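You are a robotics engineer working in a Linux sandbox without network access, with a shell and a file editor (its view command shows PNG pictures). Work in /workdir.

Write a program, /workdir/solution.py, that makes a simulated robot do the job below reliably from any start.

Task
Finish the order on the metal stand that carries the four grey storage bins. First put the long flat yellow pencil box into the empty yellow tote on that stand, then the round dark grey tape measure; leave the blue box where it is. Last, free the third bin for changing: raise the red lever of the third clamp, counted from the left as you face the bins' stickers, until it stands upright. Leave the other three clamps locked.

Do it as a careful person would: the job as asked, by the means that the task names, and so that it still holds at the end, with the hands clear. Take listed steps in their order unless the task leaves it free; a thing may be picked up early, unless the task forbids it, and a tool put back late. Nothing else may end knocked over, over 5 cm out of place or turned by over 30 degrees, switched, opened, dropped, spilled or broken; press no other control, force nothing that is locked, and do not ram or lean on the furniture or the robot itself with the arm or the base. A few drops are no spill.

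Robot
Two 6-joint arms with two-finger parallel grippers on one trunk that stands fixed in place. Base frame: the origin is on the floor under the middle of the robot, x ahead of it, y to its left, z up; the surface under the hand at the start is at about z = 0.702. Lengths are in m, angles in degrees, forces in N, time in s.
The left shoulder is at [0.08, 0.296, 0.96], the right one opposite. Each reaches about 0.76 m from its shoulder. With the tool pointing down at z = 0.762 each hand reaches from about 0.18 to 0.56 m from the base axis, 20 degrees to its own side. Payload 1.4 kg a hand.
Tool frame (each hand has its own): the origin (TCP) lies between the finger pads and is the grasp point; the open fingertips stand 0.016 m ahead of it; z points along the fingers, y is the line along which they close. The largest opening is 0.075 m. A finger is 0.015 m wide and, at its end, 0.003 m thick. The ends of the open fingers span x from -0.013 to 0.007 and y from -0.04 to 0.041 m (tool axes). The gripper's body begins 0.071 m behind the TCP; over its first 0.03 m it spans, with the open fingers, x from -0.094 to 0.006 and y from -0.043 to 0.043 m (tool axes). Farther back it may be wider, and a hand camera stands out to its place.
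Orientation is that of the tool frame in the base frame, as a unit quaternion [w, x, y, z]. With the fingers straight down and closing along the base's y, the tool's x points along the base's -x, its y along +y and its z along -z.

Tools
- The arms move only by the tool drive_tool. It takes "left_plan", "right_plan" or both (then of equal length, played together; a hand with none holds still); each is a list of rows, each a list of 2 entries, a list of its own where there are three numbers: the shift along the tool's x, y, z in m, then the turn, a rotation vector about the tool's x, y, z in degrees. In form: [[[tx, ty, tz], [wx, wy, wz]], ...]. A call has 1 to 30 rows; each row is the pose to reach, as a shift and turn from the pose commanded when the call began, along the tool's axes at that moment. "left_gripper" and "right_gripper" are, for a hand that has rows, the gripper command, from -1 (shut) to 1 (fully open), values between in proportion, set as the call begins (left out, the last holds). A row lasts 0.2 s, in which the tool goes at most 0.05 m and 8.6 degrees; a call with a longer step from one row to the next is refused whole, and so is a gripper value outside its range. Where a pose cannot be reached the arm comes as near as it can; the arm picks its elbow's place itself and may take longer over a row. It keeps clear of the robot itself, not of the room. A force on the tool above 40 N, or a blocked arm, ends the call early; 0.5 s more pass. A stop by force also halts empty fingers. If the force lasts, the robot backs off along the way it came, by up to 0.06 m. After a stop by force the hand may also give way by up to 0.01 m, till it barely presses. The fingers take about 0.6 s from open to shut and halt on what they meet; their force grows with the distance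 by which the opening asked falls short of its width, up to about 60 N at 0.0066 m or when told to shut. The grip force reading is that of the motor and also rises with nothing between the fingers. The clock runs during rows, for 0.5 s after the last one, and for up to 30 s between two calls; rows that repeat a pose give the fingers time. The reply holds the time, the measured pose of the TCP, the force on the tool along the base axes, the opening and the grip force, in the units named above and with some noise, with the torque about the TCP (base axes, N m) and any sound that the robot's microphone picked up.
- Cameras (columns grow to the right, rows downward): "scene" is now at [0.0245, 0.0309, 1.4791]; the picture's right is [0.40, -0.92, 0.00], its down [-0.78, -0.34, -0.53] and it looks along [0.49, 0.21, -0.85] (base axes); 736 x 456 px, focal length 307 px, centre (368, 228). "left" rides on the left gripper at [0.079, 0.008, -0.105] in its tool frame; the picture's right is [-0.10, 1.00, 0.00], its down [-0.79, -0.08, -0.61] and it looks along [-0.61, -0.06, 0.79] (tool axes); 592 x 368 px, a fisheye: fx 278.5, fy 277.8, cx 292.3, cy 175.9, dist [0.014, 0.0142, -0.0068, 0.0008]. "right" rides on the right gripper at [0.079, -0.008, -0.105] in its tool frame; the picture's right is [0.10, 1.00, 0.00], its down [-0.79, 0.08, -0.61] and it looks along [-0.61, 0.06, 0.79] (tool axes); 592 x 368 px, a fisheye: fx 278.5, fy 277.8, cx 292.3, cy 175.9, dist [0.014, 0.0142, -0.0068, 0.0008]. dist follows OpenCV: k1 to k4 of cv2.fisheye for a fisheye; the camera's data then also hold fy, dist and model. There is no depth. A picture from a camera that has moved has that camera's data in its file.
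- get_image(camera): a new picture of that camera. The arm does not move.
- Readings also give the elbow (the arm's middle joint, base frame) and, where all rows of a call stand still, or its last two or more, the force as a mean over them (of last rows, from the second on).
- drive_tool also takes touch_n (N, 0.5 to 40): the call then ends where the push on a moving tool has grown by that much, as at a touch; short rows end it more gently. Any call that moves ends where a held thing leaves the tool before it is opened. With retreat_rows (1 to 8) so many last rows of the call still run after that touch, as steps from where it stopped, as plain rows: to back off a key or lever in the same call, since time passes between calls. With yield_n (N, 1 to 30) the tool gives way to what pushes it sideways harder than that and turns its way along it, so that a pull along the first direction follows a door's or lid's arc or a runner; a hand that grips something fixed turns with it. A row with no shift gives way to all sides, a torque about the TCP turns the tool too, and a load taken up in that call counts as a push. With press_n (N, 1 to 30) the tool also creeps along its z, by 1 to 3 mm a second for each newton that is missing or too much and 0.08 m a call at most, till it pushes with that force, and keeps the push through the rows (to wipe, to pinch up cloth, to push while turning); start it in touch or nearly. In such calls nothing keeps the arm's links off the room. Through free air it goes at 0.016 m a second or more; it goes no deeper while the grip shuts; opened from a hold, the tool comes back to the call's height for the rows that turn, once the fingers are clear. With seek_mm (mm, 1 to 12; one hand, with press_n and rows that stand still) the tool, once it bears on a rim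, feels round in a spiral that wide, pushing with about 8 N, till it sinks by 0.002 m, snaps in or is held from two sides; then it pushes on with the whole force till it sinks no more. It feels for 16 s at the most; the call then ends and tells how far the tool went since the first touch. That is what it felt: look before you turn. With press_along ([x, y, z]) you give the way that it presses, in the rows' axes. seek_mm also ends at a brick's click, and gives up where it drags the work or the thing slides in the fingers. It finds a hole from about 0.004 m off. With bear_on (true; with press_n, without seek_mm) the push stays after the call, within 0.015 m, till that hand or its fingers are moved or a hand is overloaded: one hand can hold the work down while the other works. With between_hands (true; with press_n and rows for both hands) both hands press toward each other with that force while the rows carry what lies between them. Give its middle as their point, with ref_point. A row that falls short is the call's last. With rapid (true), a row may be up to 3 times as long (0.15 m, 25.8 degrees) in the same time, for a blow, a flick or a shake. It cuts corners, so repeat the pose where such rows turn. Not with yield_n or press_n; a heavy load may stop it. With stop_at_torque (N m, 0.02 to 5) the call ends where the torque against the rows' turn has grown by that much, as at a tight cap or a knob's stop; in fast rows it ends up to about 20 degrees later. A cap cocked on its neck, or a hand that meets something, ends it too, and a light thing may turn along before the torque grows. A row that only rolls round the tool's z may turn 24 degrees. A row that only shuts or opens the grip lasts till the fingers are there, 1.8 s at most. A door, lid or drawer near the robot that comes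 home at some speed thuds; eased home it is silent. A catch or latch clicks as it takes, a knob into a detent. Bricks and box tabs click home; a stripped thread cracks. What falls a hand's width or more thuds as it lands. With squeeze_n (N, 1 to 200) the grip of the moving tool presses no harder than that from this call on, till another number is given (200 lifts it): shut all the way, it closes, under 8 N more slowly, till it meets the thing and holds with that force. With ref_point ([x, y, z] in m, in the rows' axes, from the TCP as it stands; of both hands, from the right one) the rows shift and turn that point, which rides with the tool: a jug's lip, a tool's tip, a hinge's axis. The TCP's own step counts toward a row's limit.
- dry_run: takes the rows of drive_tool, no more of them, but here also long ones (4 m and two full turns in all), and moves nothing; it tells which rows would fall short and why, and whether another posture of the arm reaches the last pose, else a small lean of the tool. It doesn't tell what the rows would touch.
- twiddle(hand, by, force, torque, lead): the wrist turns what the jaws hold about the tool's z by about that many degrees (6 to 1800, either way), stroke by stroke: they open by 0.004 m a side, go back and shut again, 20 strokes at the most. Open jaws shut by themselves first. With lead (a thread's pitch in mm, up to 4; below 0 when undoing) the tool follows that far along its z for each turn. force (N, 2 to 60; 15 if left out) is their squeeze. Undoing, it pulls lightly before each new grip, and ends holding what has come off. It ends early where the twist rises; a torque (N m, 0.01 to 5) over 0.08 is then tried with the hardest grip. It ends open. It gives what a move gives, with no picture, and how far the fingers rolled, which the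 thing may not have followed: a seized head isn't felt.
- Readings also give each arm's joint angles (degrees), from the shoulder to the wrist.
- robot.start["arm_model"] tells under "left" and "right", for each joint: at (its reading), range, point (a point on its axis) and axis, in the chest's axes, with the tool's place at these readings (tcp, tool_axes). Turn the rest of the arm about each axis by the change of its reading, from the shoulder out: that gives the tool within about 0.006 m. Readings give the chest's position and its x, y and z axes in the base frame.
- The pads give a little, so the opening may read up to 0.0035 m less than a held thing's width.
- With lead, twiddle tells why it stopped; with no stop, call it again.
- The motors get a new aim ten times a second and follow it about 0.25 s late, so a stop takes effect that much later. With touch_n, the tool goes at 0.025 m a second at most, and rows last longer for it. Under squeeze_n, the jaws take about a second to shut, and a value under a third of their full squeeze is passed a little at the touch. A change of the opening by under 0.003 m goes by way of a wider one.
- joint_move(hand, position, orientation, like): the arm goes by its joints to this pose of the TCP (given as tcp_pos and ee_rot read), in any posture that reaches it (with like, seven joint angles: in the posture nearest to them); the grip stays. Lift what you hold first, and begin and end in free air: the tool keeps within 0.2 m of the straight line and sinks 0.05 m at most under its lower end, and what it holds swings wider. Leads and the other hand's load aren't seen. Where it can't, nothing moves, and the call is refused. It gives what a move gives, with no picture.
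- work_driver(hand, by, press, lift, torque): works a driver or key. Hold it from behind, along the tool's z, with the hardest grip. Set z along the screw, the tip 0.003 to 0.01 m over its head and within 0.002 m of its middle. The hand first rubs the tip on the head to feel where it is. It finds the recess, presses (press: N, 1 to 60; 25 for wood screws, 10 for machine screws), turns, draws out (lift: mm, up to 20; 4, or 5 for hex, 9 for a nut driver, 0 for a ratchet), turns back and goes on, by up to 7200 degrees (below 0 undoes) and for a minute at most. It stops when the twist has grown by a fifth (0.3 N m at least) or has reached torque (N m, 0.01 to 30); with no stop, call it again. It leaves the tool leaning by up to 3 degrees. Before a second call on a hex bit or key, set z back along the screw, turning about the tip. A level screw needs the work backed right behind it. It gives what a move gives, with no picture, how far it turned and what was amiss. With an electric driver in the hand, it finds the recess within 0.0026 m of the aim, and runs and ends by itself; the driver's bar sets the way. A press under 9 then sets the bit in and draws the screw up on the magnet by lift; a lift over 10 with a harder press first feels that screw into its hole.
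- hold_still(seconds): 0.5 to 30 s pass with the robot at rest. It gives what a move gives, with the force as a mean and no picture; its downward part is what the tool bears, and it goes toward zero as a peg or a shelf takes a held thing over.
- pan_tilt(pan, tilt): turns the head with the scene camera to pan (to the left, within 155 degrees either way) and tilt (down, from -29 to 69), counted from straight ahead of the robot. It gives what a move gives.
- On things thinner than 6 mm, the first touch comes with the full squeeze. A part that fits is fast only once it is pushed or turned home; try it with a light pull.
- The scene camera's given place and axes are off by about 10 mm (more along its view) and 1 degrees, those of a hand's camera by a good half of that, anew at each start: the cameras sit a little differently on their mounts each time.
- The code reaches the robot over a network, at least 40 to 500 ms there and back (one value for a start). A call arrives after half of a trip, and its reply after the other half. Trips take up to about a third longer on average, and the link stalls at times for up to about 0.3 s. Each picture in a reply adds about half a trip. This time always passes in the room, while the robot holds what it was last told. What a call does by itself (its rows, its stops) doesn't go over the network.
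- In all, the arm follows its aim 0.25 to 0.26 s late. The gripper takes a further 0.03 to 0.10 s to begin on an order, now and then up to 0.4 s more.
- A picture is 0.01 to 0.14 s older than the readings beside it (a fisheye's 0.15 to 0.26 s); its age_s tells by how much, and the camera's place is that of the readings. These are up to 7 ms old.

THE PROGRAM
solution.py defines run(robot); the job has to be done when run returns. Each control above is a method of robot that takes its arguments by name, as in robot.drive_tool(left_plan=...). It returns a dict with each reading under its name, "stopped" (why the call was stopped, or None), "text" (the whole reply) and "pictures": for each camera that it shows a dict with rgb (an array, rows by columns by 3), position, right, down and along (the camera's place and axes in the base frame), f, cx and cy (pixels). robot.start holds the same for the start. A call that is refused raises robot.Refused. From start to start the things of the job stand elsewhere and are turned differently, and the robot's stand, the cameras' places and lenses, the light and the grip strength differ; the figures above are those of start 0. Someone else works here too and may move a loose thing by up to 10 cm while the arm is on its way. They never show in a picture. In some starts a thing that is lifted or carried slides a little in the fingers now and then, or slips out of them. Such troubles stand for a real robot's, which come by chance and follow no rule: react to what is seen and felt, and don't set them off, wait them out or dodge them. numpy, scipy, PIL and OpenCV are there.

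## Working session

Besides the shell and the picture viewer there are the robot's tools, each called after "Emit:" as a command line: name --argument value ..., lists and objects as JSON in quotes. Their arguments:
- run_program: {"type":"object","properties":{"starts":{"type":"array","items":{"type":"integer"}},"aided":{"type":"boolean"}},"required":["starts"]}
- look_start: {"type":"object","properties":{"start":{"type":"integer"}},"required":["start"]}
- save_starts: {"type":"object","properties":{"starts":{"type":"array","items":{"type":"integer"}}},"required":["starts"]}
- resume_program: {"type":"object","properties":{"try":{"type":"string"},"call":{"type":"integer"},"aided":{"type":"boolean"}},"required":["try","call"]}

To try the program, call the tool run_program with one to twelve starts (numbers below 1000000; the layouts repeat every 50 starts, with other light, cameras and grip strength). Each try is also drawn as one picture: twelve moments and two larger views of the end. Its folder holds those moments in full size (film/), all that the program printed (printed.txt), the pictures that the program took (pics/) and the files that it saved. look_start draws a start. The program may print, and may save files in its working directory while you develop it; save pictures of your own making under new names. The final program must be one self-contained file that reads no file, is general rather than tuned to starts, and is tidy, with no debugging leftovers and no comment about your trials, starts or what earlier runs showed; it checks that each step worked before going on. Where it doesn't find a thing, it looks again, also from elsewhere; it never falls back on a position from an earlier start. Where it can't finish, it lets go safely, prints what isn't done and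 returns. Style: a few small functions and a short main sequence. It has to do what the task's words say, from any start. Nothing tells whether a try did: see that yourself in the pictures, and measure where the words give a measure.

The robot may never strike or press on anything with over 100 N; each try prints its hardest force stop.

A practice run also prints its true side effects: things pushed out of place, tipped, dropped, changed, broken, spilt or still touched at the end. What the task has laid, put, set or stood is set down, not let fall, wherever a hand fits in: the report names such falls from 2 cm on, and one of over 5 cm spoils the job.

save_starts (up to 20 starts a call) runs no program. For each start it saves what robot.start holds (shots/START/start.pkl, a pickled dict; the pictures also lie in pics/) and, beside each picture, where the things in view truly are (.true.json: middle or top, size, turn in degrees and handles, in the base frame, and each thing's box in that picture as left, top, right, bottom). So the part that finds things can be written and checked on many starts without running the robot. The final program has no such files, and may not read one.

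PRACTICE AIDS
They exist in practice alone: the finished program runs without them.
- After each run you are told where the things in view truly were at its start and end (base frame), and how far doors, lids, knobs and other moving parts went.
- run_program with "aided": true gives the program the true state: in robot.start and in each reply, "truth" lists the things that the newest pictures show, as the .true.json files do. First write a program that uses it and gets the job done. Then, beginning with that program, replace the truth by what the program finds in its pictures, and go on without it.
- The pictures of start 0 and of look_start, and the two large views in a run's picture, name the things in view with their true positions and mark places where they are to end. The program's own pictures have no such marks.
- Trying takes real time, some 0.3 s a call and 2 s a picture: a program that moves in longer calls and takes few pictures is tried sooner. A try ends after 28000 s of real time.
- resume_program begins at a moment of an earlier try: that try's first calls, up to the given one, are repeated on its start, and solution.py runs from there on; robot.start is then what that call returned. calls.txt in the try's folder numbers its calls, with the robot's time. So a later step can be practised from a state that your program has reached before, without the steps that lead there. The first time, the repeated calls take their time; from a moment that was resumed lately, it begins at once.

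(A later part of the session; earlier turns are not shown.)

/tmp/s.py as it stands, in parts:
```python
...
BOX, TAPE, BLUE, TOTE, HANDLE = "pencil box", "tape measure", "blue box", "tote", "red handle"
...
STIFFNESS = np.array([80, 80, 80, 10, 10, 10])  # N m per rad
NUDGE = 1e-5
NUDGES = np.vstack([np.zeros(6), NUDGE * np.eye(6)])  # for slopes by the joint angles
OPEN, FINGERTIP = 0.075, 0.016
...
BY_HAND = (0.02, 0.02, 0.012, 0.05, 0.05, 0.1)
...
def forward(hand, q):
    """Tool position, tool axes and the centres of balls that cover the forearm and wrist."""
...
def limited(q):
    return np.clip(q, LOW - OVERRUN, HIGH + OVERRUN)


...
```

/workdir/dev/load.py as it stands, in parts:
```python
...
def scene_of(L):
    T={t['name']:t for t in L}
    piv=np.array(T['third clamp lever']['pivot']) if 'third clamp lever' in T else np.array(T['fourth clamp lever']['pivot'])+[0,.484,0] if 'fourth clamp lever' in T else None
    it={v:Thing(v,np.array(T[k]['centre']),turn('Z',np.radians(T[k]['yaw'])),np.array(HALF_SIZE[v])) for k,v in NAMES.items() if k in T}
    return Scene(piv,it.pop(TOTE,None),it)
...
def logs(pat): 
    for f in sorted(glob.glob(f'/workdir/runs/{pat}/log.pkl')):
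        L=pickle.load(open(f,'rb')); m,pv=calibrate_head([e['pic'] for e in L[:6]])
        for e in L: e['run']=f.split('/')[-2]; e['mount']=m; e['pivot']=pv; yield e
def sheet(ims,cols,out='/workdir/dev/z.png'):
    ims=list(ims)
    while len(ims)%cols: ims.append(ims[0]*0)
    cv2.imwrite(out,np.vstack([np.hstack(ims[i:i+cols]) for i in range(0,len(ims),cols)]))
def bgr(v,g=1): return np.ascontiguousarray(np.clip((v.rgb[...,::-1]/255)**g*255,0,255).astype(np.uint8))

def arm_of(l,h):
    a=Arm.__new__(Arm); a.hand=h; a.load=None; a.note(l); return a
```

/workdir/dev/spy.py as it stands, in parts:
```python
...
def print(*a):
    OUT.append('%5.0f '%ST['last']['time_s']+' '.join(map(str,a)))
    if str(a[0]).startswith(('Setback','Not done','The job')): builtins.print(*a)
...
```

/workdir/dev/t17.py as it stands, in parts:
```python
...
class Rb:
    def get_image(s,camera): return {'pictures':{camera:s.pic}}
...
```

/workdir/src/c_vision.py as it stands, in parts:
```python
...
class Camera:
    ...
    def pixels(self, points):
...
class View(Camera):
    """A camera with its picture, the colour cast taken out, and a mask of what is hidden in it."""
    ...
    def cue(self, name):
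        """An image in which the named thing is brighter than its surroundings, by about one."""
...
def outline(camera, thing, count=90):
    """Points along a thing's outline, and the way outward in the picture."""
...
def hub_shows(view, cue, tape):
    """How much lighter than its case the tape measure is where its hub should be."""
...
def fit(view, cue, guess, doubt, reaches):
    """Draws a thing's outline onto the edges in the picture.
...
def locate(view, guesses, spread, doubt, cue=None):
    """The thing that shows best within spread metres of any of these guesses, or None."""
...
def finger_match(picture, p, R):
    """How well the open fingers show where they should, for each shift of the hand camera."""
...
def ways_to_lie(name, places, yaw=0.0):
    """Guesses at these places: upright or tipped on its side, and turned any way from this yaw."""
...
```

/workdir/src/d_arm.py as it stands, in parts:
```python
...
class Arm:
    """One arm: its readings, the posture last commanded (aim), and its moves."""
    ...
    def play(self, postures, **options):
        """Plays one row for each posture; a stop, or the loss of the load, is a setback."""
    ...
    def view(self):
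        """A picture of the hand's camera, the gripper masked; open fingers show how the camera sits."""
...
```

```bash
cd /workdir && ls runs/018_start35/pics/*right.png | xargs -n1 basename | tr '\n' ' '; echo; ls runs/018_start38/pics/*[te].png | xargs -n1 basename | tr '\n' ' '; echo; ls runs/018_start37/pics/*[te].png | xargs -n1 basename | tr '\n' ' '; echo;  tail -50 runs/018_start38/calls.txt | tr '\n' ';'; ls runs | tail -4; grep -v anchor runs/019_start35/out.txt | cut -c1-200
```

```text
000_right.png 024_right.png 030_right.png 060_right.png 076_right.png 083_right.png 088_right.png 111_right.png 126_right.png 182_right.png 198_right.png 208_right.png 210_right.png 236_right.png 241_right.png 243_right.png 265_right.png 275_right.png 277_right.png 302_right.png 308_right.png 310_right.png 334_right.png 340_right.png 343_right.png 362_right.png 364_right.png 384_right.png 393_right.png 395_right.png 417_right.png 465_right.png 475_right.png 
000_left.png 000_right.png 000_scene.png 008_scene.png 010_scene.png 012_scene.png 014_scene.png 016_scene.png 018_scene.png 020_scene.png 025_right.png 027_right.png 039_scene.png 055_right.png 061_scene.png 066_left.png 070_left.png 084_scene.png 087_scene.png 101_left.png 106_scene.png 108_scene.png 110_scene.png 112_scene.png 116_right.png 120_right.png 138_scene.png 140_scene.png 143_right.png 147_right.png 157_scene.png 172_right.png 177_scene.png 179_scene.png 183_left.png 187_left.png 198_scene.png 201_scene.png 213_left.png 218_scene.png 220_scene.png 222_scene.png 224_scene.png 227_right.png 239_scene.png 241_scene.png 244_right.png 254_right.png 
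000_left.png 000_right.png 000_scene.png 008_scene.png 010_scene.png 012_scene.png 014_scene.png 016_scene.png 018_scene.png 020_scene.png 024_right.png 027_right.png 038_scene.png 042_scene.png 056_right.png 063_scene.png 065_scene.png 067_scene.png 069_scene.png 074_left.png 078_left.png 090_scene.png 093_scene.png 109_left.png 116_scene.png 118_scene.png 120_scene.png 122_left.png 127_scene.png 129_scene.png 133_right.png 143_right.png 
177 280.5 s drive_tool;178 281.4 s drive_tool;179 282.3 s drive_tool;180 283.2 s drive_tool;181 284.1 s drive_tool;182 285.0 s drive_tool;183 285.9 s drive_tool;184 287.4 s drive_tool;185 289.3 s drive_tool;186 289.5 s get_image;187 295.1 s drive_tool;188 296.0 s joint_move;189 297.2 s pan_tilt;190 297.4 s get_image;191 298.8 s pan_tilt;192 299.0 s get_image;193 300.6 s pan_tilt;194 300.7 s get_image;195 302.1 s pan_tilt;196 302.3 s get_image;197 306.4 s drive_tool;198 312.9 s drive_tool;199 313.1 s get_image;200 315.6 s drive_tool;201 316.5 s drive_tool;202 317.4 s drive_tool;203 320.1 s drive_tool;204 321.7 s drive_tool;205 323.7 s drive_tool;206 328.2 s drive_tool;207 331.9 s drive_tool;208 332.9 s joint_move;209 334.1 s pan_tilt;210 334.2 s get_image;211 335.7 s pan_tilt;212 335.9 s get_image;213 339.1 s drive_tool;214 345.6 s drive_tool;215 345.8 s get_image;216 348.2 s drive_tool;217 349.2 s drive_tool;218 351.9 s drive_tool;219 353.4 s drive_tool;220 354.9 s drive_tool;221 356.4 s drive_tool;222 359.5 s drive_tool;223 361.4 s drive_tool;224 361.6 s get_image;225 368.9 s drive_tool;226 369.8 s joint_move;018_start39
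019_start35
019_start37
019_start38
   24 MOVE tape measure right cost 2.1 shift 0.0 lean -14 bank 9 from [ 0.486 -0.137] to [ 0.44  -0.271  0.702]  2s
   33   #7 r tape 0.83 d[18. 13. -8.] 4 true [0.488, -0.138, 0.735] 167.0 1
   38      settle pick 3/-10 7/1 9/1 1/-11
   38   #8 r tape 0.90 d[ 7.  7. -7.] 4 true [0.488, -0.138, 0.735] 167.0 1
   42      settle pick 11/10 7/-3 6/-15 13/3
   46      settle pick -5/-1 2/1 4/-6 5/-5
   48   gap 0.0321 z 0.722 lag [15.  4. -8.]
   51      load [ 18.  -7. -17.] tilt 7
   58      settle set_down -3/7 0/-1
   68   #10 r tape 0.75 d[4. 8. 2.] 4 true [0.44, -0.283, 0.735] -63.0 1
   90   #13 l penc 0.39 NONE
   90   #13 l tape 0.23 NONE
  109   #14 r tote 0.36 d[-6.  3.  0.] 3 true [0.617, 0.15, 0.822] 96.0 0
  109   #14 r penc 0.77 d[32. 10.  1.] 4 true [0.599, -0.062, 0.714] 179.0 0
  109   #14 r tape 0.73 d[45.  2.  1.] -5 true [0.44, -0.283, 0.735] -63.0 1
  123   #15 l penc 0.43 NONE
  123 MOVE pencil box right cost 7.8 shift 0.0 lean 28 bank 3 from [ 0.598 -0.063] to [ 0.5   -0.11   0.702]  1s
  132   #16 r penc 0.74 d[13. 10.  6.] 4 true [0.599, -0.062, 0.714] 179.0 0
  137      settle pick -1/4 -2/-13 -0/-3 1/-1
  137   #17 r penc 0.73 d[20. 13.  8.] 4 true [0.599, -0.062, 0.714] 179.0 0
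  138      settle pick -0/-0
  141      settle pick 3/17 2/1
  142   gap 0.0587 z 0.731 lag [ 5.  2. 10.]
  146      load [ 24. -10.  -0.] tilt 2
  151      settle set_down 3/11 -0/-1
  157   #19 r penc 0.70 d[ 2. 10.  4.] 4 true [0.495, -0.112, 0.714] 137.0 0
  179   #22 l penc 0.38 NONE
  179   #22 l tape 0.21 NONE
  201   #23 r tote 0.38 d[24. 23.  0.] 6 true [0.617, 0.15, 0.822] 96.0 0
  201   #23 r blue 0.77 d[25.  5.  1.] 3 true [0.52, -0.267, 0.724] -90.0 0
  201   #23 r penc 0.78 d[20.  7.  1.] 4 true [0.495, -0.112, 0.714] 137.0 0
  201   #23 r tape 0.75 d[28.  3.  1.] 4 true [0.44, -0.283, 0.735] -63.0 1
  201 MOVE pencil box left cost 3.7 shift 0.0 lean 28 bank 0 from [ 0.497 -0.112] to [0.638 0.152 0.707] TOTE 1s
  213   #24 l penc 0.75 d[  4. -23.   7.] 1 true [0.495, -0.112, 0.714] 137.0 0
  215      settle pick -0/-0
  215   #25 l penc 0.72 d[  0. -21.   8.] 2 true [0.495, -0.112, 0.714] 137.0 0
  217      settle pick -1/-1
  220      settle pick -1/12 -0/-9 1/0
  221   gap 0.0583 z 0.730 lag [ 2. -1. 12.]
  225      load [17. 14.  4.] tilt 1
  231      load [15.  2.  4.] tilt 15
  238      settle set_down -1/3 1/-4 -0/-6 0/-1
  245   #28 l penc 0.63 d[15. -8.  7.] 2 true [0.633, 0.157, 0.718] 169.0 0
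  269   #32 l tape 0.53 d[276. 435. -11.] -29 true [0.44, -0.283, 0.735] -63.0 1
  285   #33 r tote 0.36 d[6. 7. 0.] 4 true [0.617, 0.15, 0.822] 96.0 0
  285   #33 r tape 0.62 d[48.  2.  1.] -5 true [0.44, -0.283, 0.735] -63.0 1
  298   #34 l tape 0.33 NONE
  318   #38 l tape 0.62 d[248. 392.  10.] 49 true [0.44, -0.283, 0.735] -63.0 1
  335   #39 r tote 0.35 d[54. 17.  0.] 7 true [0.617, 0.15, 0.822] 96.0 0
  335   #39 r tape 0.59 d[47.  3.  1.] -3 true [0.44, -0.283, 0.735] -63.0 1
  348   #40 l tape 0.33 NONE
  348 MOVE tape measure right cost 5.7 shift 0.0 lean 0 bank 0 from [ 0.438 -0.282] to [ 0.46  -0.11   0.702]  1s
  354   #41 r tape 0.70 d[ 3.  1. -4.] 3 true [0.44, -0.283, 0.735] -63.0 1
  357      settle pick 1/2
  357   #42 r tape 0.78 d[ 1.  1. -5.] 3 true [0.44, -0.283, 0.735] -63.0 1
  359      settle pick 1/-1 -0/-1
  363      settle pick 3/22 2/20 -0/16 -0/16
  366 Setback: the fingers did not get round the tape measure
  387   #46 l tape 0.41 NONE
  406   #47 r tote 0.39 d[22. 21.  0.] 6 true [0.617, 0.15, 0.822] 96.0 0
  406   #47 r blue 0.78 d[25.  4.  1.] 3 true [0.52, -0.267, 0.724] -90.0 0
  406   #47 r tape 0.75 d[27.  2.  1.] 3 true [0.44, -0.283, 0.735] -63.0 1
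  406 MOVE tape measure right cost 5.7 shift 0.0 lean -7 bank 0 from [ 0.438 -0.282] to [ 0.46  -0.11   0.702]  1s
  414   #48 r tape 0.73 d[7. 9. 3.] 6 true [0.44, -0.283, 0.735] -63.0 1
  417      settle pick 2/0
  417   #49 r tape 0.85 d[7. 9. 1.] 5 true [0.44, -0.283, 0.735] -63.0 1
  420      settle pick 0/-2 0/-2 1/-2 2/-2
  425      settle pick -5/24 -5/22 -5/21 -5/21
  426    force [-7.9  2.4 20.8] ['give_up', 'jaws', 'jaws', 'play']
  428 Setback: the fingers did not get round the tape measure
  455   #53 l tape 0.62 d[249. 392.  11.] 49 true [0.44, -0.283, 0.735] -63.0 1
  472   #54 r tote 0.37 d[3. 5. 0.] 5 true [0.617, 0.15, 0.822] 96.0 0
  472   #54 r tape 0.63 d[46.  2.  1.] 0 true [0.44, -0.283, 0.735] -63.0 1
  485   #55 l tape 0.30 NONE
  485 MOVE tape measure right cost 5.9 shift 0.0 lean 14 bank 0 from [ 0.438 -0.282] to [ 0.46  -0.11   0.702]  1s
  491   #56 r tape 0.76 d[2. 4. 2.] 4 true [0.44, -0.283, 0.735] -63.0 1
  493      settle pick -0/0
  493   #57 r tape 0.75 d[-0.  3.  4.] 3 true [0.44, -0.283, 0.735] -63.0 1
  495      settle pick 0/-1
  496      settle pick -1/1
  498   gap 0.0324 z 0.743 lag [ 1. -1.  4.]
  502      load [-3. -0.  5.] tilt 3
  508      settle set_down -0/4 1/-1
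  516   #59 r tape 0.85 d[ 7. 12.  3.] 4 true [0.462, -0.117, 0.735] 17.0 1
  524 MOVE tape measure left cost 2.5 shift 0.0 lean -28 bank 0 from [ 0.459 -0.116] to [0.519 0.094 0.707] TOTE 1s
  536   #62 l tape 0.71 d[ -4. -14.  11.] 1 true [0.462, -0.117, 0.735] 17.0 1
  538      settle pick -1/-1
  538   #63 l tape 0.74 d[ -6. -15.   9.] 2 true [0.462, -0.117, 0.735] 17.0 1
  542      settle pick -1/-2 -1/-1 1/-6 -2/-3
  545      settle pick 3/10 0/-1
  547   gap 0.0318 z 0.742 lag [-1.  1. -4.]
  550      load [ 8. -9.  7.] tilt 3
  560      load [ 1.  3. -4.] tilt 18
  564      settle set_down -1/1
  574   #66 l tape 0.66 d[ 4. -3.  3.] 2 true [0.523, 0.095, 0.739] -116.0 1
  589   gap 0.0002 z 1.045 lag [ 0.  0. -2.]
  596   #71 r red  0.78 at [ 0.672 -0.012  0.764] 4 up 0.17
  596   HANDLE [-5.  8.  2.] 11 true -0.0
  599      settle raise_lever -0/-0 0/1
  605   heave [-94.  10.  12.] [-93.  11.  16.] [-72.  16.  70.]
  609   #72 r red  0.74 at [ 0.77  -0.019  0.834] -177 up 1.00
  609   HANDLE [ 5.  2. 25.] 88 true 99.1
  618 The job is done.
```

```bash
cd /workdir && grep -v anchor runs/019_start38/out.txt | cut -c1-200 | sed -n '18,80p'; echo; grep -v "anchor\|settle" runs/019_start37/out.txt | tail -16 | cut -c1-200
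cat > /tmp/a.py <<'E'
exec(open('/workdir/dev/load.py').read())
L=list(logs('019_start35')); M=list(logs('019_start37'))
ims=[]
v=View(L[11]['pic'],L[11]['mount']); c=v.pixels(np.array([.48,-.27,.72])).astype(int)
crop=lambda im: cv2.resize(im[c[1]-46:c[1]+46,c[0]-74:c[0]+74],(592,368),interpolation=cv2.INTER_CUBIC)
ims+=[crop(bgr(v)),crop(np.dstack([(v.cue(BLUE)*255).astype(np.uint8)]*3))]
for i in (32,38): ims.append(bgr(View(L[i]['pic'])))
for e in M:
    if 'tape' in e['tag'] and e['cam']=='left' and 'pick' not in e['tag']: ims.append(bgr(View(e['pic'])))
sheet(ims,2)
E
python3 /tmp/a.py
```

```text
  110      load [11.  2.  1.] tilt 3
  116      load [13. -1.  2.] tilt 7
  122      settle set_down -1/4 -0/-0
  130   #16 l penc 0.57 d[7. 1. 2.] 0 true [0.53, 0.235, 0.718] 14.0 0
  145 MOVE tape measure right cost 6.2 shift 0.0 lean -21 bank 14 from [0.528 0.065] to [ 0.411 -0.11   0.702]  1s
  154   #21 r tape 0.71 d[ 4. 17.  2.] 4 true [0.529, 0.065, 0.735] -63.0 1
  157      settle pick -1/-1
  157   #22 r tape 0.65 d[ 11.  22. -19.] 6 true [0.529, 0.065, 0.735] -63.0 1
  162      settle pick 0/-2 -3/-11 -0/-0
  168      settle pick 7/19 6/18 5/17 5/16
  171 Setback: the fingers did not get round the tape measure
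  183 MOVE tape measure right cost 7.1 shift 0.0 lean -21 bank 18 from [0.534 0.069] to [ 0.411 -0.11   0.702]  1s
  192   #25 r tape 0.68 d[ 2. 16.  3.] 4 true [0.535, 0.069, 0.735] -64.0 1
  198      settle pick 0/-4 -1/-3 0/3 0/1
  198   #26 r tape 0.68 d[ 0. 17.  8.] 2 true [0.535, 0.069, 0.735] -64.0 1
  200      settle pick 0/-0
  203      settle pick 2/7 -1/-3
  205   gap 0.0321 z 0.742 lag [-0. -1.  1.]
  208      load [-14.  -9.  -4.] tilt 11
  216      settle set_down -1/5 -1/1
  226   #28 r tape 0.86 d[-2.  9. -0.] 3 true [0.415, -0.118, 0.735] 58.0 1
  235 MOVE tape measure left cost 1.0 shift 0.0 lean -21 bank 0 from [ 0.415 -0.117] to [0.442 0.3   0.707] TOTE 1s
  246   #31 l tape 0.73 d[ -2. -10.   4.] 3 true [0.415, -0.118, 0.735] 58.0 1
  249      settle pick -2/2
  249   #32 l tape 0.76 d[-1. -9.  3.] 2 true [0.415, -0.118, 0.735] 58.0 1
  253      settle pick 1/-3 2/-2 -2/2 1/-2
  256      settle pick -1/7 1/-3
  259   gap 0.032 z 0.736 lag [ 0. -0. -0.]
  262      load [-5.  2. -6.] tilt 3
  268      load [ -2.  -1. -13.] tilt 23
  274      settle set_down 1/4 -0/-4 1/-1
  286   #35 l tape 0.75 d[-4.  1. -5.] 3 true [0.452, 0.295, 0.739] -33.0 1
  303   gap 0.0001 z 1.046 lag [-0.  1. -0.]
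  309   #40 r red  0.84 at [ 0.618 -0.063  0.765] -0 up 0.19
  309   HANDLE [-10.   8.   4.] 10 true -0.0
  315      settle raise_lever 2/-3 -1/1 -1/1 -0/0
  322   heave [-101.   18.   13.] [-100.   18.   14.] [-98.  18.  20.] [-69.  25. 102.]
  327   #41 r red  0.82 at [ 0.725 -0.066  0.821] -178 up 0.92
  327   HANDLE [ 3.  4. 13.] 92 true 99.1
  335 The job is done.

   85 MOVE tape measure left cost 2.3 shift 0.0 lean 21 bank 0 from [ 0.413 -0.073] to [0.562 0.141 0.707] TOTE 1s
   96   #16 l tape 0.69 d[ 2. -1. -0.] 0 true [0.414, -0.073, 0.735] 164.0 1
   98   #17 l tape 0.74 d[ 4. -1. -2.] 0 true [0.414, -0.073, 0.735] 164.0 1
  108   gap 0.0318 z 0.736 lag [ 1. -3.  7.]
  111      load [ 3. -0. -4.] tilt 3
  117      load [ 1. -1. -7.] tilt 10
  130   #20 l tape 0.28 NONE
  136 Setback: the tape measure does not show where it was set down
  157   #24 l tape 0.75 d[-2.  3. -9.] -1 true [0.558, 0.143, 0.739] -171.0 1
  168   gap 0.0002 z 1.045 lag [ 1.  0. -2.]
  174   #27 r red  0.96 at [ 0.623 -0.12   0.742] -2 up 0.21
  174   HANDLE [ 1.  2. -0.] -4 true -0.0
  185   heave [-90.   8.  -1.] [-89.   9.   0.] [-75.  12.  40.]
  191   #28 r red  0.89 at [ 0.734 -0.124  0.799] 177 up 0.92
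  191   HANDLE [-1. -2. -3.] 103 true 99.3
  198 The job is done.
```

View /workdir/dev/z.png

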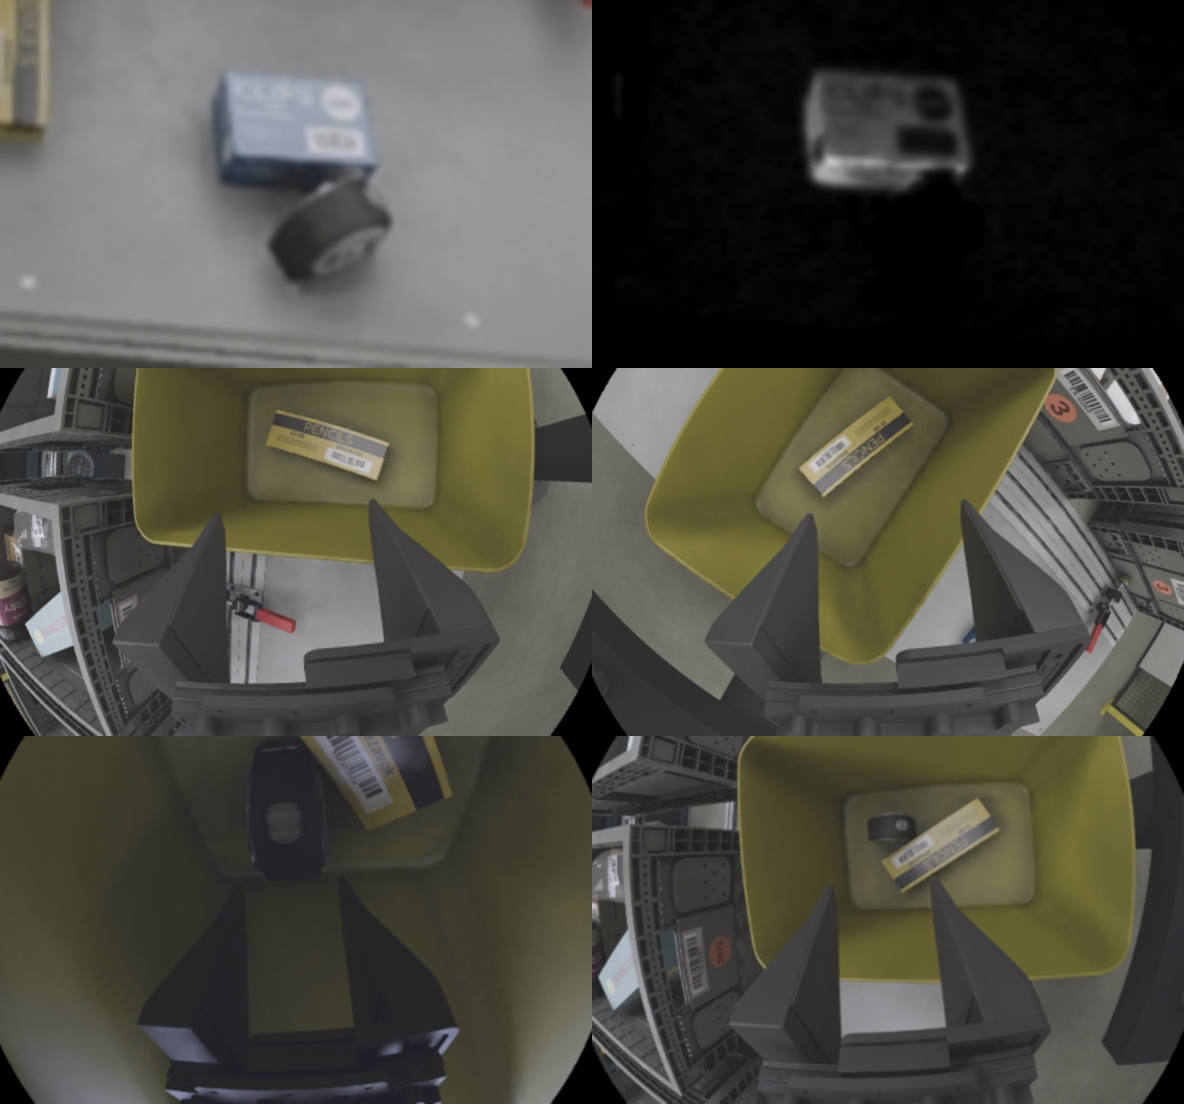

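```bash
cd /workdir && cat > solution.py <<'E'
import numpy as np
from scipy.spatial.transform import Rotation
def run(robot):
    s=robot.start
    print(s['text'][:1500])
    R=Rotation.from_quat(np.roll(s['right_ee_rot'],-1)).as_matrix()
    print('tip',np.array(s['right_tcp_pos'])+0.016*R[:,2],R.round(2))
    r=robot.get_image(camera='right'); r=robot.get_image(camera='scene')
    print([t for t in r['truth'] if t['name']=='third clamp lever'])
E
```

```text
(no output)
```

Emit:
resume_program --try "018_start38" --call 205 --aided true

```text
start 38: the program ran to its end; ended at 324 s after 2 calls; force stops 0; side effects: none; picture: runs/020_start38/film.png
truly, at the start (base frame, m): pencil box middle [0.573, -0.133, 0.714], turned 93.0 degrees; spare tote middle [0.52, 0.254, 0.822], turned -90.0 degrees; tape measure middle [0.529, 0.065, 0.735], turned -63.0 degrees; third clamp lever middle [0.64, -0.072, 0.743], turned to -0.0 degrees (shut 0.0, open 100.0); stationery box middle [0.47, -0.276, 0.724], turned -90.0 degrees; fourth clamp lever middle [0.64, -0.556, 0.743], turned to -0.0 degrees (shut 0.0, open 100.0); third clamp plunger middle [0.747, -0.072, 0.73], slid to 0.0004 (shut -0.001, open 0.024)
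truly, at the end (base frame, m): pencil box middle [0.532, 0.234, 0.718], turned 14.0 degrees; spare tote middle [0.52, 0.254, 0.822], turned -90.0 degrees; tape measure middle [0.446, 0.294, 0.739], turned -33.0 degrees; third clamp lever middle [0.64, -0.072, 0.743], turned to -0.0 degrees (shut 0.0, open 100.0); third clamp plunger middle [0.747, -0.072, 0.73], slid to 0.0004 (shut -0.001, open 0.024); third clamp tip middle [0.791, -0.072, 0.73], slid to 0.002 (shut 0.0, open 0.005); stationery box middle [0.47, -0.276, 0.724], turned -90.0 degrees; cotton pad box middle [0.935, -0.012, 0.81], turned -88.0 degrees; tissue box middle [0.945, -0.157, 0.808], turned -97.0 degrees
truly, parts that move: third clamp lever turns from 0 (shut) to 100 (open) degrees: -0 at the start, -0 to 2.4 on the way, -0 at the end; fourth clamp lever turns from 0 (shut) to 100 (open) degrees: -0 at the start, -0 to -0 on the way, -0 at the end; third clamp plunger slides from -1 (shut) to 24 (open) mm: 0.4 at the start, 0.3 to 0.4 on the way, 0.4 at the end; third clamp tip slides from 0 (shut) to 5 (open) mm: 2 at the start, 2 to 2.1 on the way, 2 at the end
time_s: 323.7
left_tcp_pos: [0.1804, 0.6294, 1.0443]
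left_ee_rot: [0.172, -0.559, 0.802, 0.124]
left_ft_force: [-0.4, -0.2, -0.8]
left_moment: [-0.01, 0.03, 0.01]
left_finger_gap: 0.0478
left_grip_force: 0.0
left_joint angles: [-69.7, 5.6, 0.0, 84.7, 65.2, 90.3, -0.1]
left_elbow: [0.0752, 0.3404, 1.2242]
right_tcp_pos: [0.5833, -0.0631, 0.7427]
right_ee_rot: [-0.463, 0.736, -0.427, 0.249]
right_ft_force: [-0.4, 0.0, -0.7]
right_moment: [0.02, 0.13, 0.0]
right_finger_gap: 0.0
right_grip_force: 0.0
right_joint angles: [27.7, 62.5, 0.0, 107.3, -53.1, 86.4, -89.9]
right_elbow: [0.2843, -0.181, 1.084]
right joints allow a turn about the tool's z of: [210.0, -20.0]
chest position: [0.0, 0.0001, 0.96]
chest axes: [[1.0, 0.0, 0.0], [0.0, 1.0, 0.0], [0.0, 0.0, 1.0]]
head pan, tilt: [5.1, 52.1]
stops so far: 1
stopped in row 4 (right hand): the arm was blocked (hand on something outside); the commanded pose is now the measured one
tip [ 0.59548607 -0.05560072  0.73554035] [[ 0.51 -0.4   0.76]
 [-0.86 -0.21  0.47]
 [-0.03 -0.89 -0.45]]
[{'name': 'third clamp lever', 'centre': [0.64, -0.072, 0.743], 'handles': [[0.615, -0.072, 0.749]], 'moves': 'turns', 'axis': [0.0, 1.0, 0.0], 'pivot': [0.7, -0.072, 0.73], 'now': -0.0, 'shut_open': [0.0, 100.0]}]
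```

Emit:
resume_program --try "018_start38" --call 204 --aided true

```text
start 38: the program ran to its end; ended at 322 s after 2 calls; force stops 0; side effects: clamp is still touched; picture: runs/021_start38/film.png
truly, at the start (base frame, m): pencil box middle [0.573, -0.133, 0.714], turned 93.0 degrees; spare tote middle [0.52, 0.254, 0.822], turned -90.0 degrees; tape measure middle [0.529, 0.065, 0.735], turned -63.0 degrees; third clamp lever middle [0.64, -0.072, 0.743], turned to -0.0 degrees (shut 0.0, open 100.0); stationery box middle [0.47, -0.276, 0.724], turned -90.0 degrees; fourth clamp lever middle [0.64, -0.556, 0.743], turned to -0.0 degrees (shut 0.0, open 100.0); third clamp plunger middle [0.747, -0.072, 0.73], slid to 0.0004 (shut -0.001, open 0.024)
truly, at the end (base frame, m): pencil box middle [0.532, 0.234, 0.718], turned 14.0 degrees; spare tote middle [0.52, 0.254, 0.822], turned -90.0 degrees; tape measure middle [0.446, 0.294, 0.739], turned -33.0 degrees; third clamp lever middle [0.64, -0.072, 0.744], turned to 0.5 degrees (shut 0.0, open 100.0); third clamp plunger middle [0.747, -0.072, 0.73], slid to 0.0004 (shut -0.001, open 0.024); third clamp tip middle [0.791, -0.072, 0.73], slid to 0.002 (shut 0.0, open 0.005); stationery box middle [0.47, -0.276, 0.724], turned -90.0 degrees; cotton pad box middle [0.935, -0.012, 0.81], turned -88.0 degrees; tissue box middle [0.945, -0.157, 0.808], turned -97.0 degrees
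truly, parts that move: third clamp lever turns from 0 (shut) to 100 (open) degrees: -0 at the start, -0 to 2.4 on the way, 0.5 at the end; fourth clamp lever turns from 0 (shut) to 100 (open) degrees: -0 at the start, -0 to -0 on the way, -0 at the end; third clamp plunger slides from -1 (shut) to 24 (open) mm: 0.4 at the start, 0.3 to 0.4 on the way, 0.4 at the end; third clamp tip slides from 0 (shut) to 5 (open) mm: 2 at the start, 2 to 2.1 on the way, 2 at the end
time_s: 321.7
left_tcp_pos: [0.1803, 0.6295, 1.0445]
left_ee_rot: [0.173, -0.56, 0.801, 0.123]
left_ft_force: [0.8, 2.7, 0.9]
left_moment: [-0.03, 0.06, -0.01]
left_finger_gap: 0.0478
left_grip_force: 0.0
left_joint angles: [-69.8, 5.6, 0.0, 84.7, 65.2, 90.3, 0.0]
left_elbow: [0.0752, 0.3404, 1.2242]
right_tcp_pos: [0.5877, -0.0633, 0.7506]
right_ee_rot: [-0.471, 0.731, -0.42, 0.259]
right_ft_force: [-1.8, 0.7, -1.0]
right_moment: [-0.08, 0.03, -0.06]
right_finger_gap: 0.0
right_grip_force: 0.0
right_joint angles: [27.5, 62.3, 0.0, 107.2, -54.6, 86.6, -90.4]
right_elbow: [0.2843, -0.182, 1.085]
right joints allow a turn about the tool's z of: [210.0, -20.0]
chest position: [0.0, 0.0001, 0.96]
chest axes: [[1.0, 0.0, 0.0], [0.0, 1.0, 0.0], [0.0, 0.0, 1.0]]
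head pan, tilt: [5.1, 52.1]
tip [ 0.6000927  -0.05576094  0.74384844] [[ 0.51 -0.37  0.77]
 [-0.86 -0.2   0.47]
 [-0.02 -0.91 -0.42]]
[{'name': 'third clamp lever', 'centre': [0.64, -0.072, 0.744], 'handles': [[0.615, -0.072, 0.75]], 'moves': 'turns', 'axis': [0.0, 1.0, 0.0], 'pivot': [0.7, -0.072, 0.73], 'now': 0.5, 'shut_open': [0.0, 100.0]}]
```

Emit:
resume_program --try "018_start38" --call 203 --aided true

```text
start 38: the program ran to its end; ended at 321 s after 2 calls; force stops 0; side effects: clamp is still touched; picture: runs/022_start38/film.png
truly, at the start (base frame, m): pencil box middle [0.573, -0.133, 0.714], turned 93.0 degrees; spare tote middle [0.52, 0.254, 0.822], turned -90.0 degrees; tape measure middle [0.529, 0.065, 0.735], turned -63.0 degrees; third clamp lever middle [0.64, -0.072, 0.743], turned to -0.0 degrees (shut 0.0, open 100.0); stationery box middle [0.47, -0.276, 0.724], turned -90.0 degrees; fourth clamp lever middle [0.64, -0.556, 0.743], turned to -0.0 degrees (shut 0.0, open 100.0); third clamp plunger middle [0.747, -0.072, 0.73], slid to 0.0004 (shut -0.001, open 0.024)
truly, at the end (base frame, m): pencil box middle [0.532, 0.234, 0.718], turned 14.0 degrees; spare tote middle [0.52, 0.254, 0.822], turned -90.0 degrees; tape measure middle [0.446, 0.294, 0.739], turned -33.0 degrees; third clamp lever middle [0.64, -0.072, 0.743], turned to -0.0 degrees (shut 0.0, open 100.0); third clamp plunger middle [0.747, -0.072, 0.73], slid to 0.0004 (shut -0.001, open 0.024); third clamp tip middle [0.791, -0.072, 0.73], slid to 0.002 (shut 0.0, open 0.005); stationery box middle [0.47, -0.276, 0.724], turned -90.0 degrees; cotton pad box middle [0.935, -0.012, 0.81], turned -88.0 degrees; tissue box middle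 [0.945, -0.157, 0.808], turned -97.0 degrees
truly, parts that move: third clamp lever turns from 0 (shut) to 100 (open) degrees: -0 at the start, -0 to 2.4 on the way, -0 at the end; fourth clamp lever turns from 0 (shut) to 100 (open) degrees: -0 at the start, -0 to -0 on the way, -0 at the end; third clamp plunger slides from -1 (shut) to 24 (open) mm: 0.4 at the start, 0.3 to 0.4 on the way, 0.4 at the end; third clamp tip slides from 0 (shut) to 5 (open) mm: 2 at the start, 2 to 2.1 on the way, 2 at the end
time_s: 320.1
left_tcp_pos: [0.1802, 0.6295, 1.0445]
left_ee_rot: [0.173, -0.56, 0.801, 0.123]
left_ft_force: [0.8, 2.7, 0.9]
left_moment: [-0.02, 0.06, -0.01]
left_finger_gap: 0.0478
left_grip_force: 0.0
left_joint angles: [-69.8, 5.6, 0.0, 84.7, 65.2, 90.3, 0.0]
left_elbow: [0.0752, 0.3404, 1.2242]
right_tcp_pos: [0.5875, -0.0631, 0.7487]
right_ee_rot: [-0.468, 0.733, -0.421, 0.258]
right_ft_force: [0.3, 1.5, -2.8]
right_moment: [-0.06, 0.06, -0.06]
right_finger_gap: 0.0
right_grip_force: 0.0
right_joint angles: [27.6, 62.4, 0.0, 107.0, -53.9, 86.7, -90.6]
right_elbow: [0.2843, -0.181, 1.084]
right joints allow a turn about the tool's z of: [210.0, -20.0]
chest position: [0.0, 0.0001, 0.96]
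chest axes: [[1.0, 0.0, 0.0], [0.0, 1.0, 0.0], [0.0, 0.0, 1.0]]
head pan, tilt: [5.1, 52.1]
tip [ 0.59985509 -0.05559925  0.74183774] [[ 0.51 -0.38  0.77]
 [-0.86 -0.21  0.47]
 [-0.02 -0.9  -0.43]]
[{'name': 'third clamp lever', 'centre': [0.64, -0.072, 0.743], 'handles': [[0.615, -0.072, 0.749]], 'moves': 'turns', 'axis': [0.0, 1.0, 0.0], 'pivot': [0.7, -0.072, 0.73], 'now': -0.0, 'shut_open': [0.0, 100.0]}]
```

```bash
cd /workdir && cp dev/solution_018.py solution.py; ls runs | tail -3; ls runs/020*/pics
```

```text
020_start38
021_start38
022_start38
243_right.json
243_right.png
244_scene.json
244_scene.png
```

```bash
cd /workdir && cat src/[a-e]_*.py > solution.py && cat >> solution.py <<'E'
def run(robot):
    robot.start['pictures']=robot.get_image(camera='right')['pictures']
    s=Arm(robot,'right')
    start, height = s.aim, s.p[2]
    heights = forward(s.hand, start + NUDGES)[0][:, 2]
    give = (heights[1:] - heights[0]) / NUDGE / STIFFNESS
    for n in np.arange(2,21,2):
        try: s.play(limited(start+n*give)[None])
        except Setback as e: print(e); break
        print(n,s.p,forward('right',s.aim)[0]-s.p)
        if s.p[2]>height+.02: break
E
```

```text
(no output)
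```

Emit:
resume_program --try "018_start38" --call 203

```text
start 38: the program ran to its end; ended at 323 s after 3 calls; force stops 0; side effects: none; picture: runs/023_start38/film.png
truly, at the start (base frame, m): pencil box middle [0.573, -0.133, 0.714], turned 93.0 degrees; spare tote middle [0.52, 0.254, 0.822], turned -90.0 degrees; tape measure middle [0.529, 0.065, 0.735], turned -63.0 degrees; third clamp lever middle [0.64, -0.072, 0.743], turned to -0.0 degrees (shut 0.0, open 100.0); stationery box middle [0.47, -0.276, 0.724], turned -90.0 degrees; fourth clamp lever middle [0.64, -0.556, 0.743], turned to -0.0 degrees (shut 0.0, open 100.0); third clamp plunger middle [0.747, -0.072, 0.73], slid to 0.0004 (shut -0.001, open 0.024)
truly, at the end (base frame, m): pencil box middle [0.532, 0.234, 0.718], turned 14.0 degrees; spare tote middle [0.52, 0.254, 0.822], turned -90.0 degrees; tape measure middle [0.446, 0.294, 0.739], turned -33.0 degrees; third clamp lever middle [0.704, -0.072, 0.792], turned to 81.4 degrees (shut 0.0, open 100.0); third clamp plunger middle [0.733, -0.072, 0.73], slid to 0.0141 (shut -0.001, open 0.024); third clamp tip middle [0.779, -0.072, 0.73], slid to -0.0 (shut 0.0, open 0.005); stationery box middle [0.47, -0.276, 0.724], turned -90.0 degrees; cotton pad box middle [0.935, -0.012, 0.81], turned -88.0 degrees; tissue box middle [0.945, -0.157, 0.807], turned -97.0 degrees
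truly, parts that move: third clamp lever turns from 0 (shut) to 100 (open) degrees: -0 at the start, -0 to 81.4 on the way, 81.4 at the end; fourth clamp lever turns from 0 (shut) to 100 (open) degrees: -0 at the start, -0 to -0 on the way, -0 at the end; third clamp plunger slides from -1 (shut) to 24 (open) mm: 0.4 at the start, 0.4 to 14.1 on the way, 14.1 at the end; third clamp tip slides from 0 (shut) to 5 (open) mm: 2 at the start, 0 to 2.1 on the way, -0 at the end
2 [ 0.5881 -0.063   0.7523] [0.00822611 0.00395612 0.01701728]
4 [ 0.5996 -0.0591  0.787 ] [0.00455244 0.0035934  0.00341072]
```

```bash
cd /workdir && sed -i 's/np.arange(2,21,2)/np.arange(1,21,1)/' solution.py
```

```text
(no output)
```

Emit:
resume_program --try "018_start38" --call 203

```text
start 38: the program ran to its end; ended at 325 s after 6 calls; force stops 0; side effects: none; picture: runs/024_start38/film.png
truly, at the start (base frame, m): pencil box middle [0.573, -0.133, 0.714], turned 93.0 degrees; spare tote middle [0.52, 0.254, 0.822], turned -90.0 degrees; tape measure middle [0.529, 0.065, 0.735], turned -63.0 degrees; third clamp lever middle [0.64, -0.072, 0.743], turned to -0.0 degrees (shut 0.0, open 100.0); stationery box middle [0.47, -0.276, 0.724], turned -90.0 degrees; fourth clamp lever middle [0.64, -0.556, 0.743], turned to -0.0 degrees (shut 0.0, open 100.0); third clamp plunger middle [0.747, -0.072, 0.73], slid to 0.0004 (shut -0.001, open 0.024)
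truly, at the end (base frame, m): pencil box middle [0.532, 0.234, 0.718], turned 14.0 degrees; spare tote middle [0.52, 0.254, 0.822], turned -90.0 degrees; tape measure middle [0.446, 0.294, 0.739], turned -33.0 degrees; third clamp lever middle [0.723, -0.072, 0.787], turned to 99.2 degrees (shut 0.0, open 100.0); third clamp plunger middle [0.725, -0.072, 0.73], slid to 0.0217 (shut -0.001, open 0.024); third clamp tip middle [0.772, -0.072, 0.73], slid to -0.0 (shut 0.0, open 0.005); stationery box middle [0.47, -0.276, 0.724], turned -90.0 degrees; cotton pad box middle [0.935, -0.012, 0.81], turned -88.0 degrees; tissue box middle [0.945, -0.157, 0.807], turned -97.0 degrees
truly, parts that move: third clamp lever turns from 0 (shut) to 100 (open) degrees: -0 at the start, -0 to 99.9 on the way, 99.2 at the end; fourth clamp lever turns from 0 (shut) to 100 (open) degrees: -0 at the start, -0 to -0 on the way, -0 at the end; third clamp plunger slides from -1 (shut) to 24 (open) mm: 0.4 at the start, 0.3 to 22.1 on the way, 21.7 at the end; third clamp tip slides from 0 (shut) to 5 (open) mm: 2 at the start, 0 to 2.1 on the way, -0 at the end
1 [ 0.5871 -0.0631  0.7502] [0.00493644 0.00209209 0.00874467]
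2 [ 0.5874 -0.0632  0.7527] [0.00892611 0.00415612 0.01661728]
3 [ 0.5881 -0.0633  0.7542] [0.01226577 0.00609041 0.02560895]
4 [ 0.5885 -0.0633  0.7565] [0.01565244 0.0077934  0.03391072]
5 [ 0.6063 -0.0569  0.8011] [1.38342172e-03 2.96369095e-03 1.35020806e-05]
```

```bash
cd /workdir && cp dev/solution_018.py solution.py; tail -n 12 runs/02[34]*/calls.txt; grep -h heave runs/01[5679]*/out.txt
```

```text
==> runs/023_start38/calls.txt <==
195 302.1 s pan_tilt
196 302.3 s get_image
197 306.4 s drive_tool
198 312.9 s drive_tool
199 313.1 s get_image
200 315.6 s drive_tool
201 316.5 s drive_tool
202 317.4 s drive_tool
203 320.1 s drive_tool
204 320.3 s get_image
205 321.6 s drive_tool
206 322.4 s drive_tool

==> runs/024_start38/calls.txt <==
198 312.9 s drive_tool
199 313.1 s get_image
200 315.6 s drive_tool
201 316.5 s drive_tool
202 317.4 s drive_tool
203 320.1 s drive_tool
204 320.3 s get_image
205 321.6 s drive_tool
206 322.4 s drive_tool
207 323.3 s drive_tool
208 324.2 s drive_tool
209 325.1 s drive_tool
  307   heave [-85.   7.   0.] [-84.   7.   3.] [-81.   8.  12.] [-61.  12.  65.]
  282   heave [-95.  11.   2.] [-94.  11.   3.] [-78.  17.  49.]
  334   heave [-90.   7.   2.] [-90.   7.   3.] [-72.  14.  58.]
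  295   heave [-94.   6.   8.] [-93.   6.  10.] [-71.  12.  64.]
  315   heave [-88.   9.   4.] [-87.  10.   8.] [-85.  10.  15.] [-63.  13.  74.]
  502   heave [-81.   6.  -4.] [-80.   6.  -3.] [-81.   7.  -2.] [-58.  13.  64.]
  405   heave [-95.  11.   7.] [-95.  11.   9.] [-83.  14.  41.]
  236   heave [-88.   4.   3.] [-87.   6.   7.] [-87.   6.  10.] [-64.  13.  72.]
  167   heave [-129.    6.   10.] [-128.    6.   11.] [-128.    6.   12.] [-127.    7.   14.] [-94.   9.  63.]
  307   heave [-87.   5.  -1.] [-87.   5.  -0.] [-68.   9.  51.]
  284   heave [-89.   2. -10.] [-88.   2.  -9.] [-74.   8.  38.]
  246   heave [-88.   3.  -7.] [-88.   3.  -6.] [-76.   8.  31.]
  474   heave [-94.   5.  20.] [-93.   5.  25.] [-92.   5.  31.] [-72.  12.  80.]
  345   heave [-95.   7.   8.] [-94.   7.  13.] [-88.   8.  29.] [-69.  14.  82.]
  386   heave [-88.   6.   1.] [-86.   8.  10.] [-70.  10.  44.]
  374   heave [-95.   7.  -0.] [-95.   7.   4.] [-81.  10.  35.]
  349   heave [-82.   9.  -7.] [-82.   9.  -3.] [-79.   9.   6.] [-59.  14.  61.]
  265   heave [-87.  18.  -2.] [-87.  18.  -0.] [-70.  25.  47.]
  254   heave [-96.   6.  14.] [-95.   6.  17.] [-83.  10.  52.]
  361   heave [-98.   4.   6.] [-97.   4.  11.] [-87.   7.  39.]
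  315   heave [-80.   9.  -4.] [-80.   8.  -3.] [-80.  10.  -1.] [-62.  15.  49.]
  605   heave [-94.  10.  12.] [-93.  11.  16.] [-72.  16.  70.]
  185   heave [-90.   8.  -1.] [-89.   9.   0.] [-75.  12.  40.]
  322   heave [-101.   18.   13.] [-100.   18.   14.] [-98.  18.  20.] [-69.  25. 102.]
```

```bash
cd /workdir && cat > /tmp/a.py <<'E'
exec(open('/workdir/dev/load.py').read())
def hv(L,i):
    e=L[i]; h=e['cam']; a=arm_of(e['last'],h); sc=0
    for x in L[:i+1]:
        if x['cam']==h:
            b=arm_of(x['last'],h)
            if b.gap>OPEN-.002: sc=sc+finger_match(x['pic'],b.p,b.R)
    a.mount_score=sc
    class R_:
        def get_image(s,camera): return {'pictures':{h:e['pic']}}
    a.robot=R_(); return a.view(),a
def draw(v,ts,g=.7):
    im=bgr(v,g)
    for t,c in zip(ts,[(0,255,0),(0,0,255),(255,0,255)]):
        if t is None: continue
        for p in v.pixels(outline(v,t)[0]): cv2.circle(im,tuple(p.round().astype(int)),1,c,-1)
    return im
E
cp /tmp/a.py dev/hv.py; cat > /tmp/b.py <<'E'
exec(open('/workdir/dev/hv.py').read())
L=list(logs('019_start38')); ims=[]
t=scene_of(L[21]['T'].values()).items[TAPE]
v,a=hv(L,21); s=locate(v,ways_to_lie(TAPE,[t.p],t.yaw),.045,BY_HAND); ims.append(draw(v,[s])); print(s.p-t.p,s.share)
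v,a=hv(L,22); s2=locate(v,[s],.015,BY_HAND); s3=fit(v,v.cue(TAPE),s,BY_HAND,np.geomspace(12,2,5)); ims.append(draw(v,[s,s2,s3])); print(s2.p-t.p,s2.share,s3.p-t.p,s3.share)
L=list(logs('019_start37'))
t=scene_of(L[20]['T'].values()).items[TAPE]
v,a=hv(L,20); s3=fit(v,v.cue(TAPE),t,BY_HAND,np.geomspace(12,2,5)); ims.append(draw(v,[t,s3])); print(s3.p-t.p,s3.share,hub_shows(v,v.cue(TAPE),s3))
c=v.cue(TAPE); ims.append(np.dstack([((c-c.min())/(np.percentile(c,90)-c.min())*255).clip(0,255).astype(np.uint8)]*3))
sheet(ims,2)
E
python3 /tmp/b.py
```

```text
[0.005 0.018 0.002] 0.7224459
[ 0.011  0.023 -0.018] 0.6437891 [0.003 0.017 0.004] 0.8184868
[ 0.005  0.    -0.002] 0.28005418 0.015862226
```

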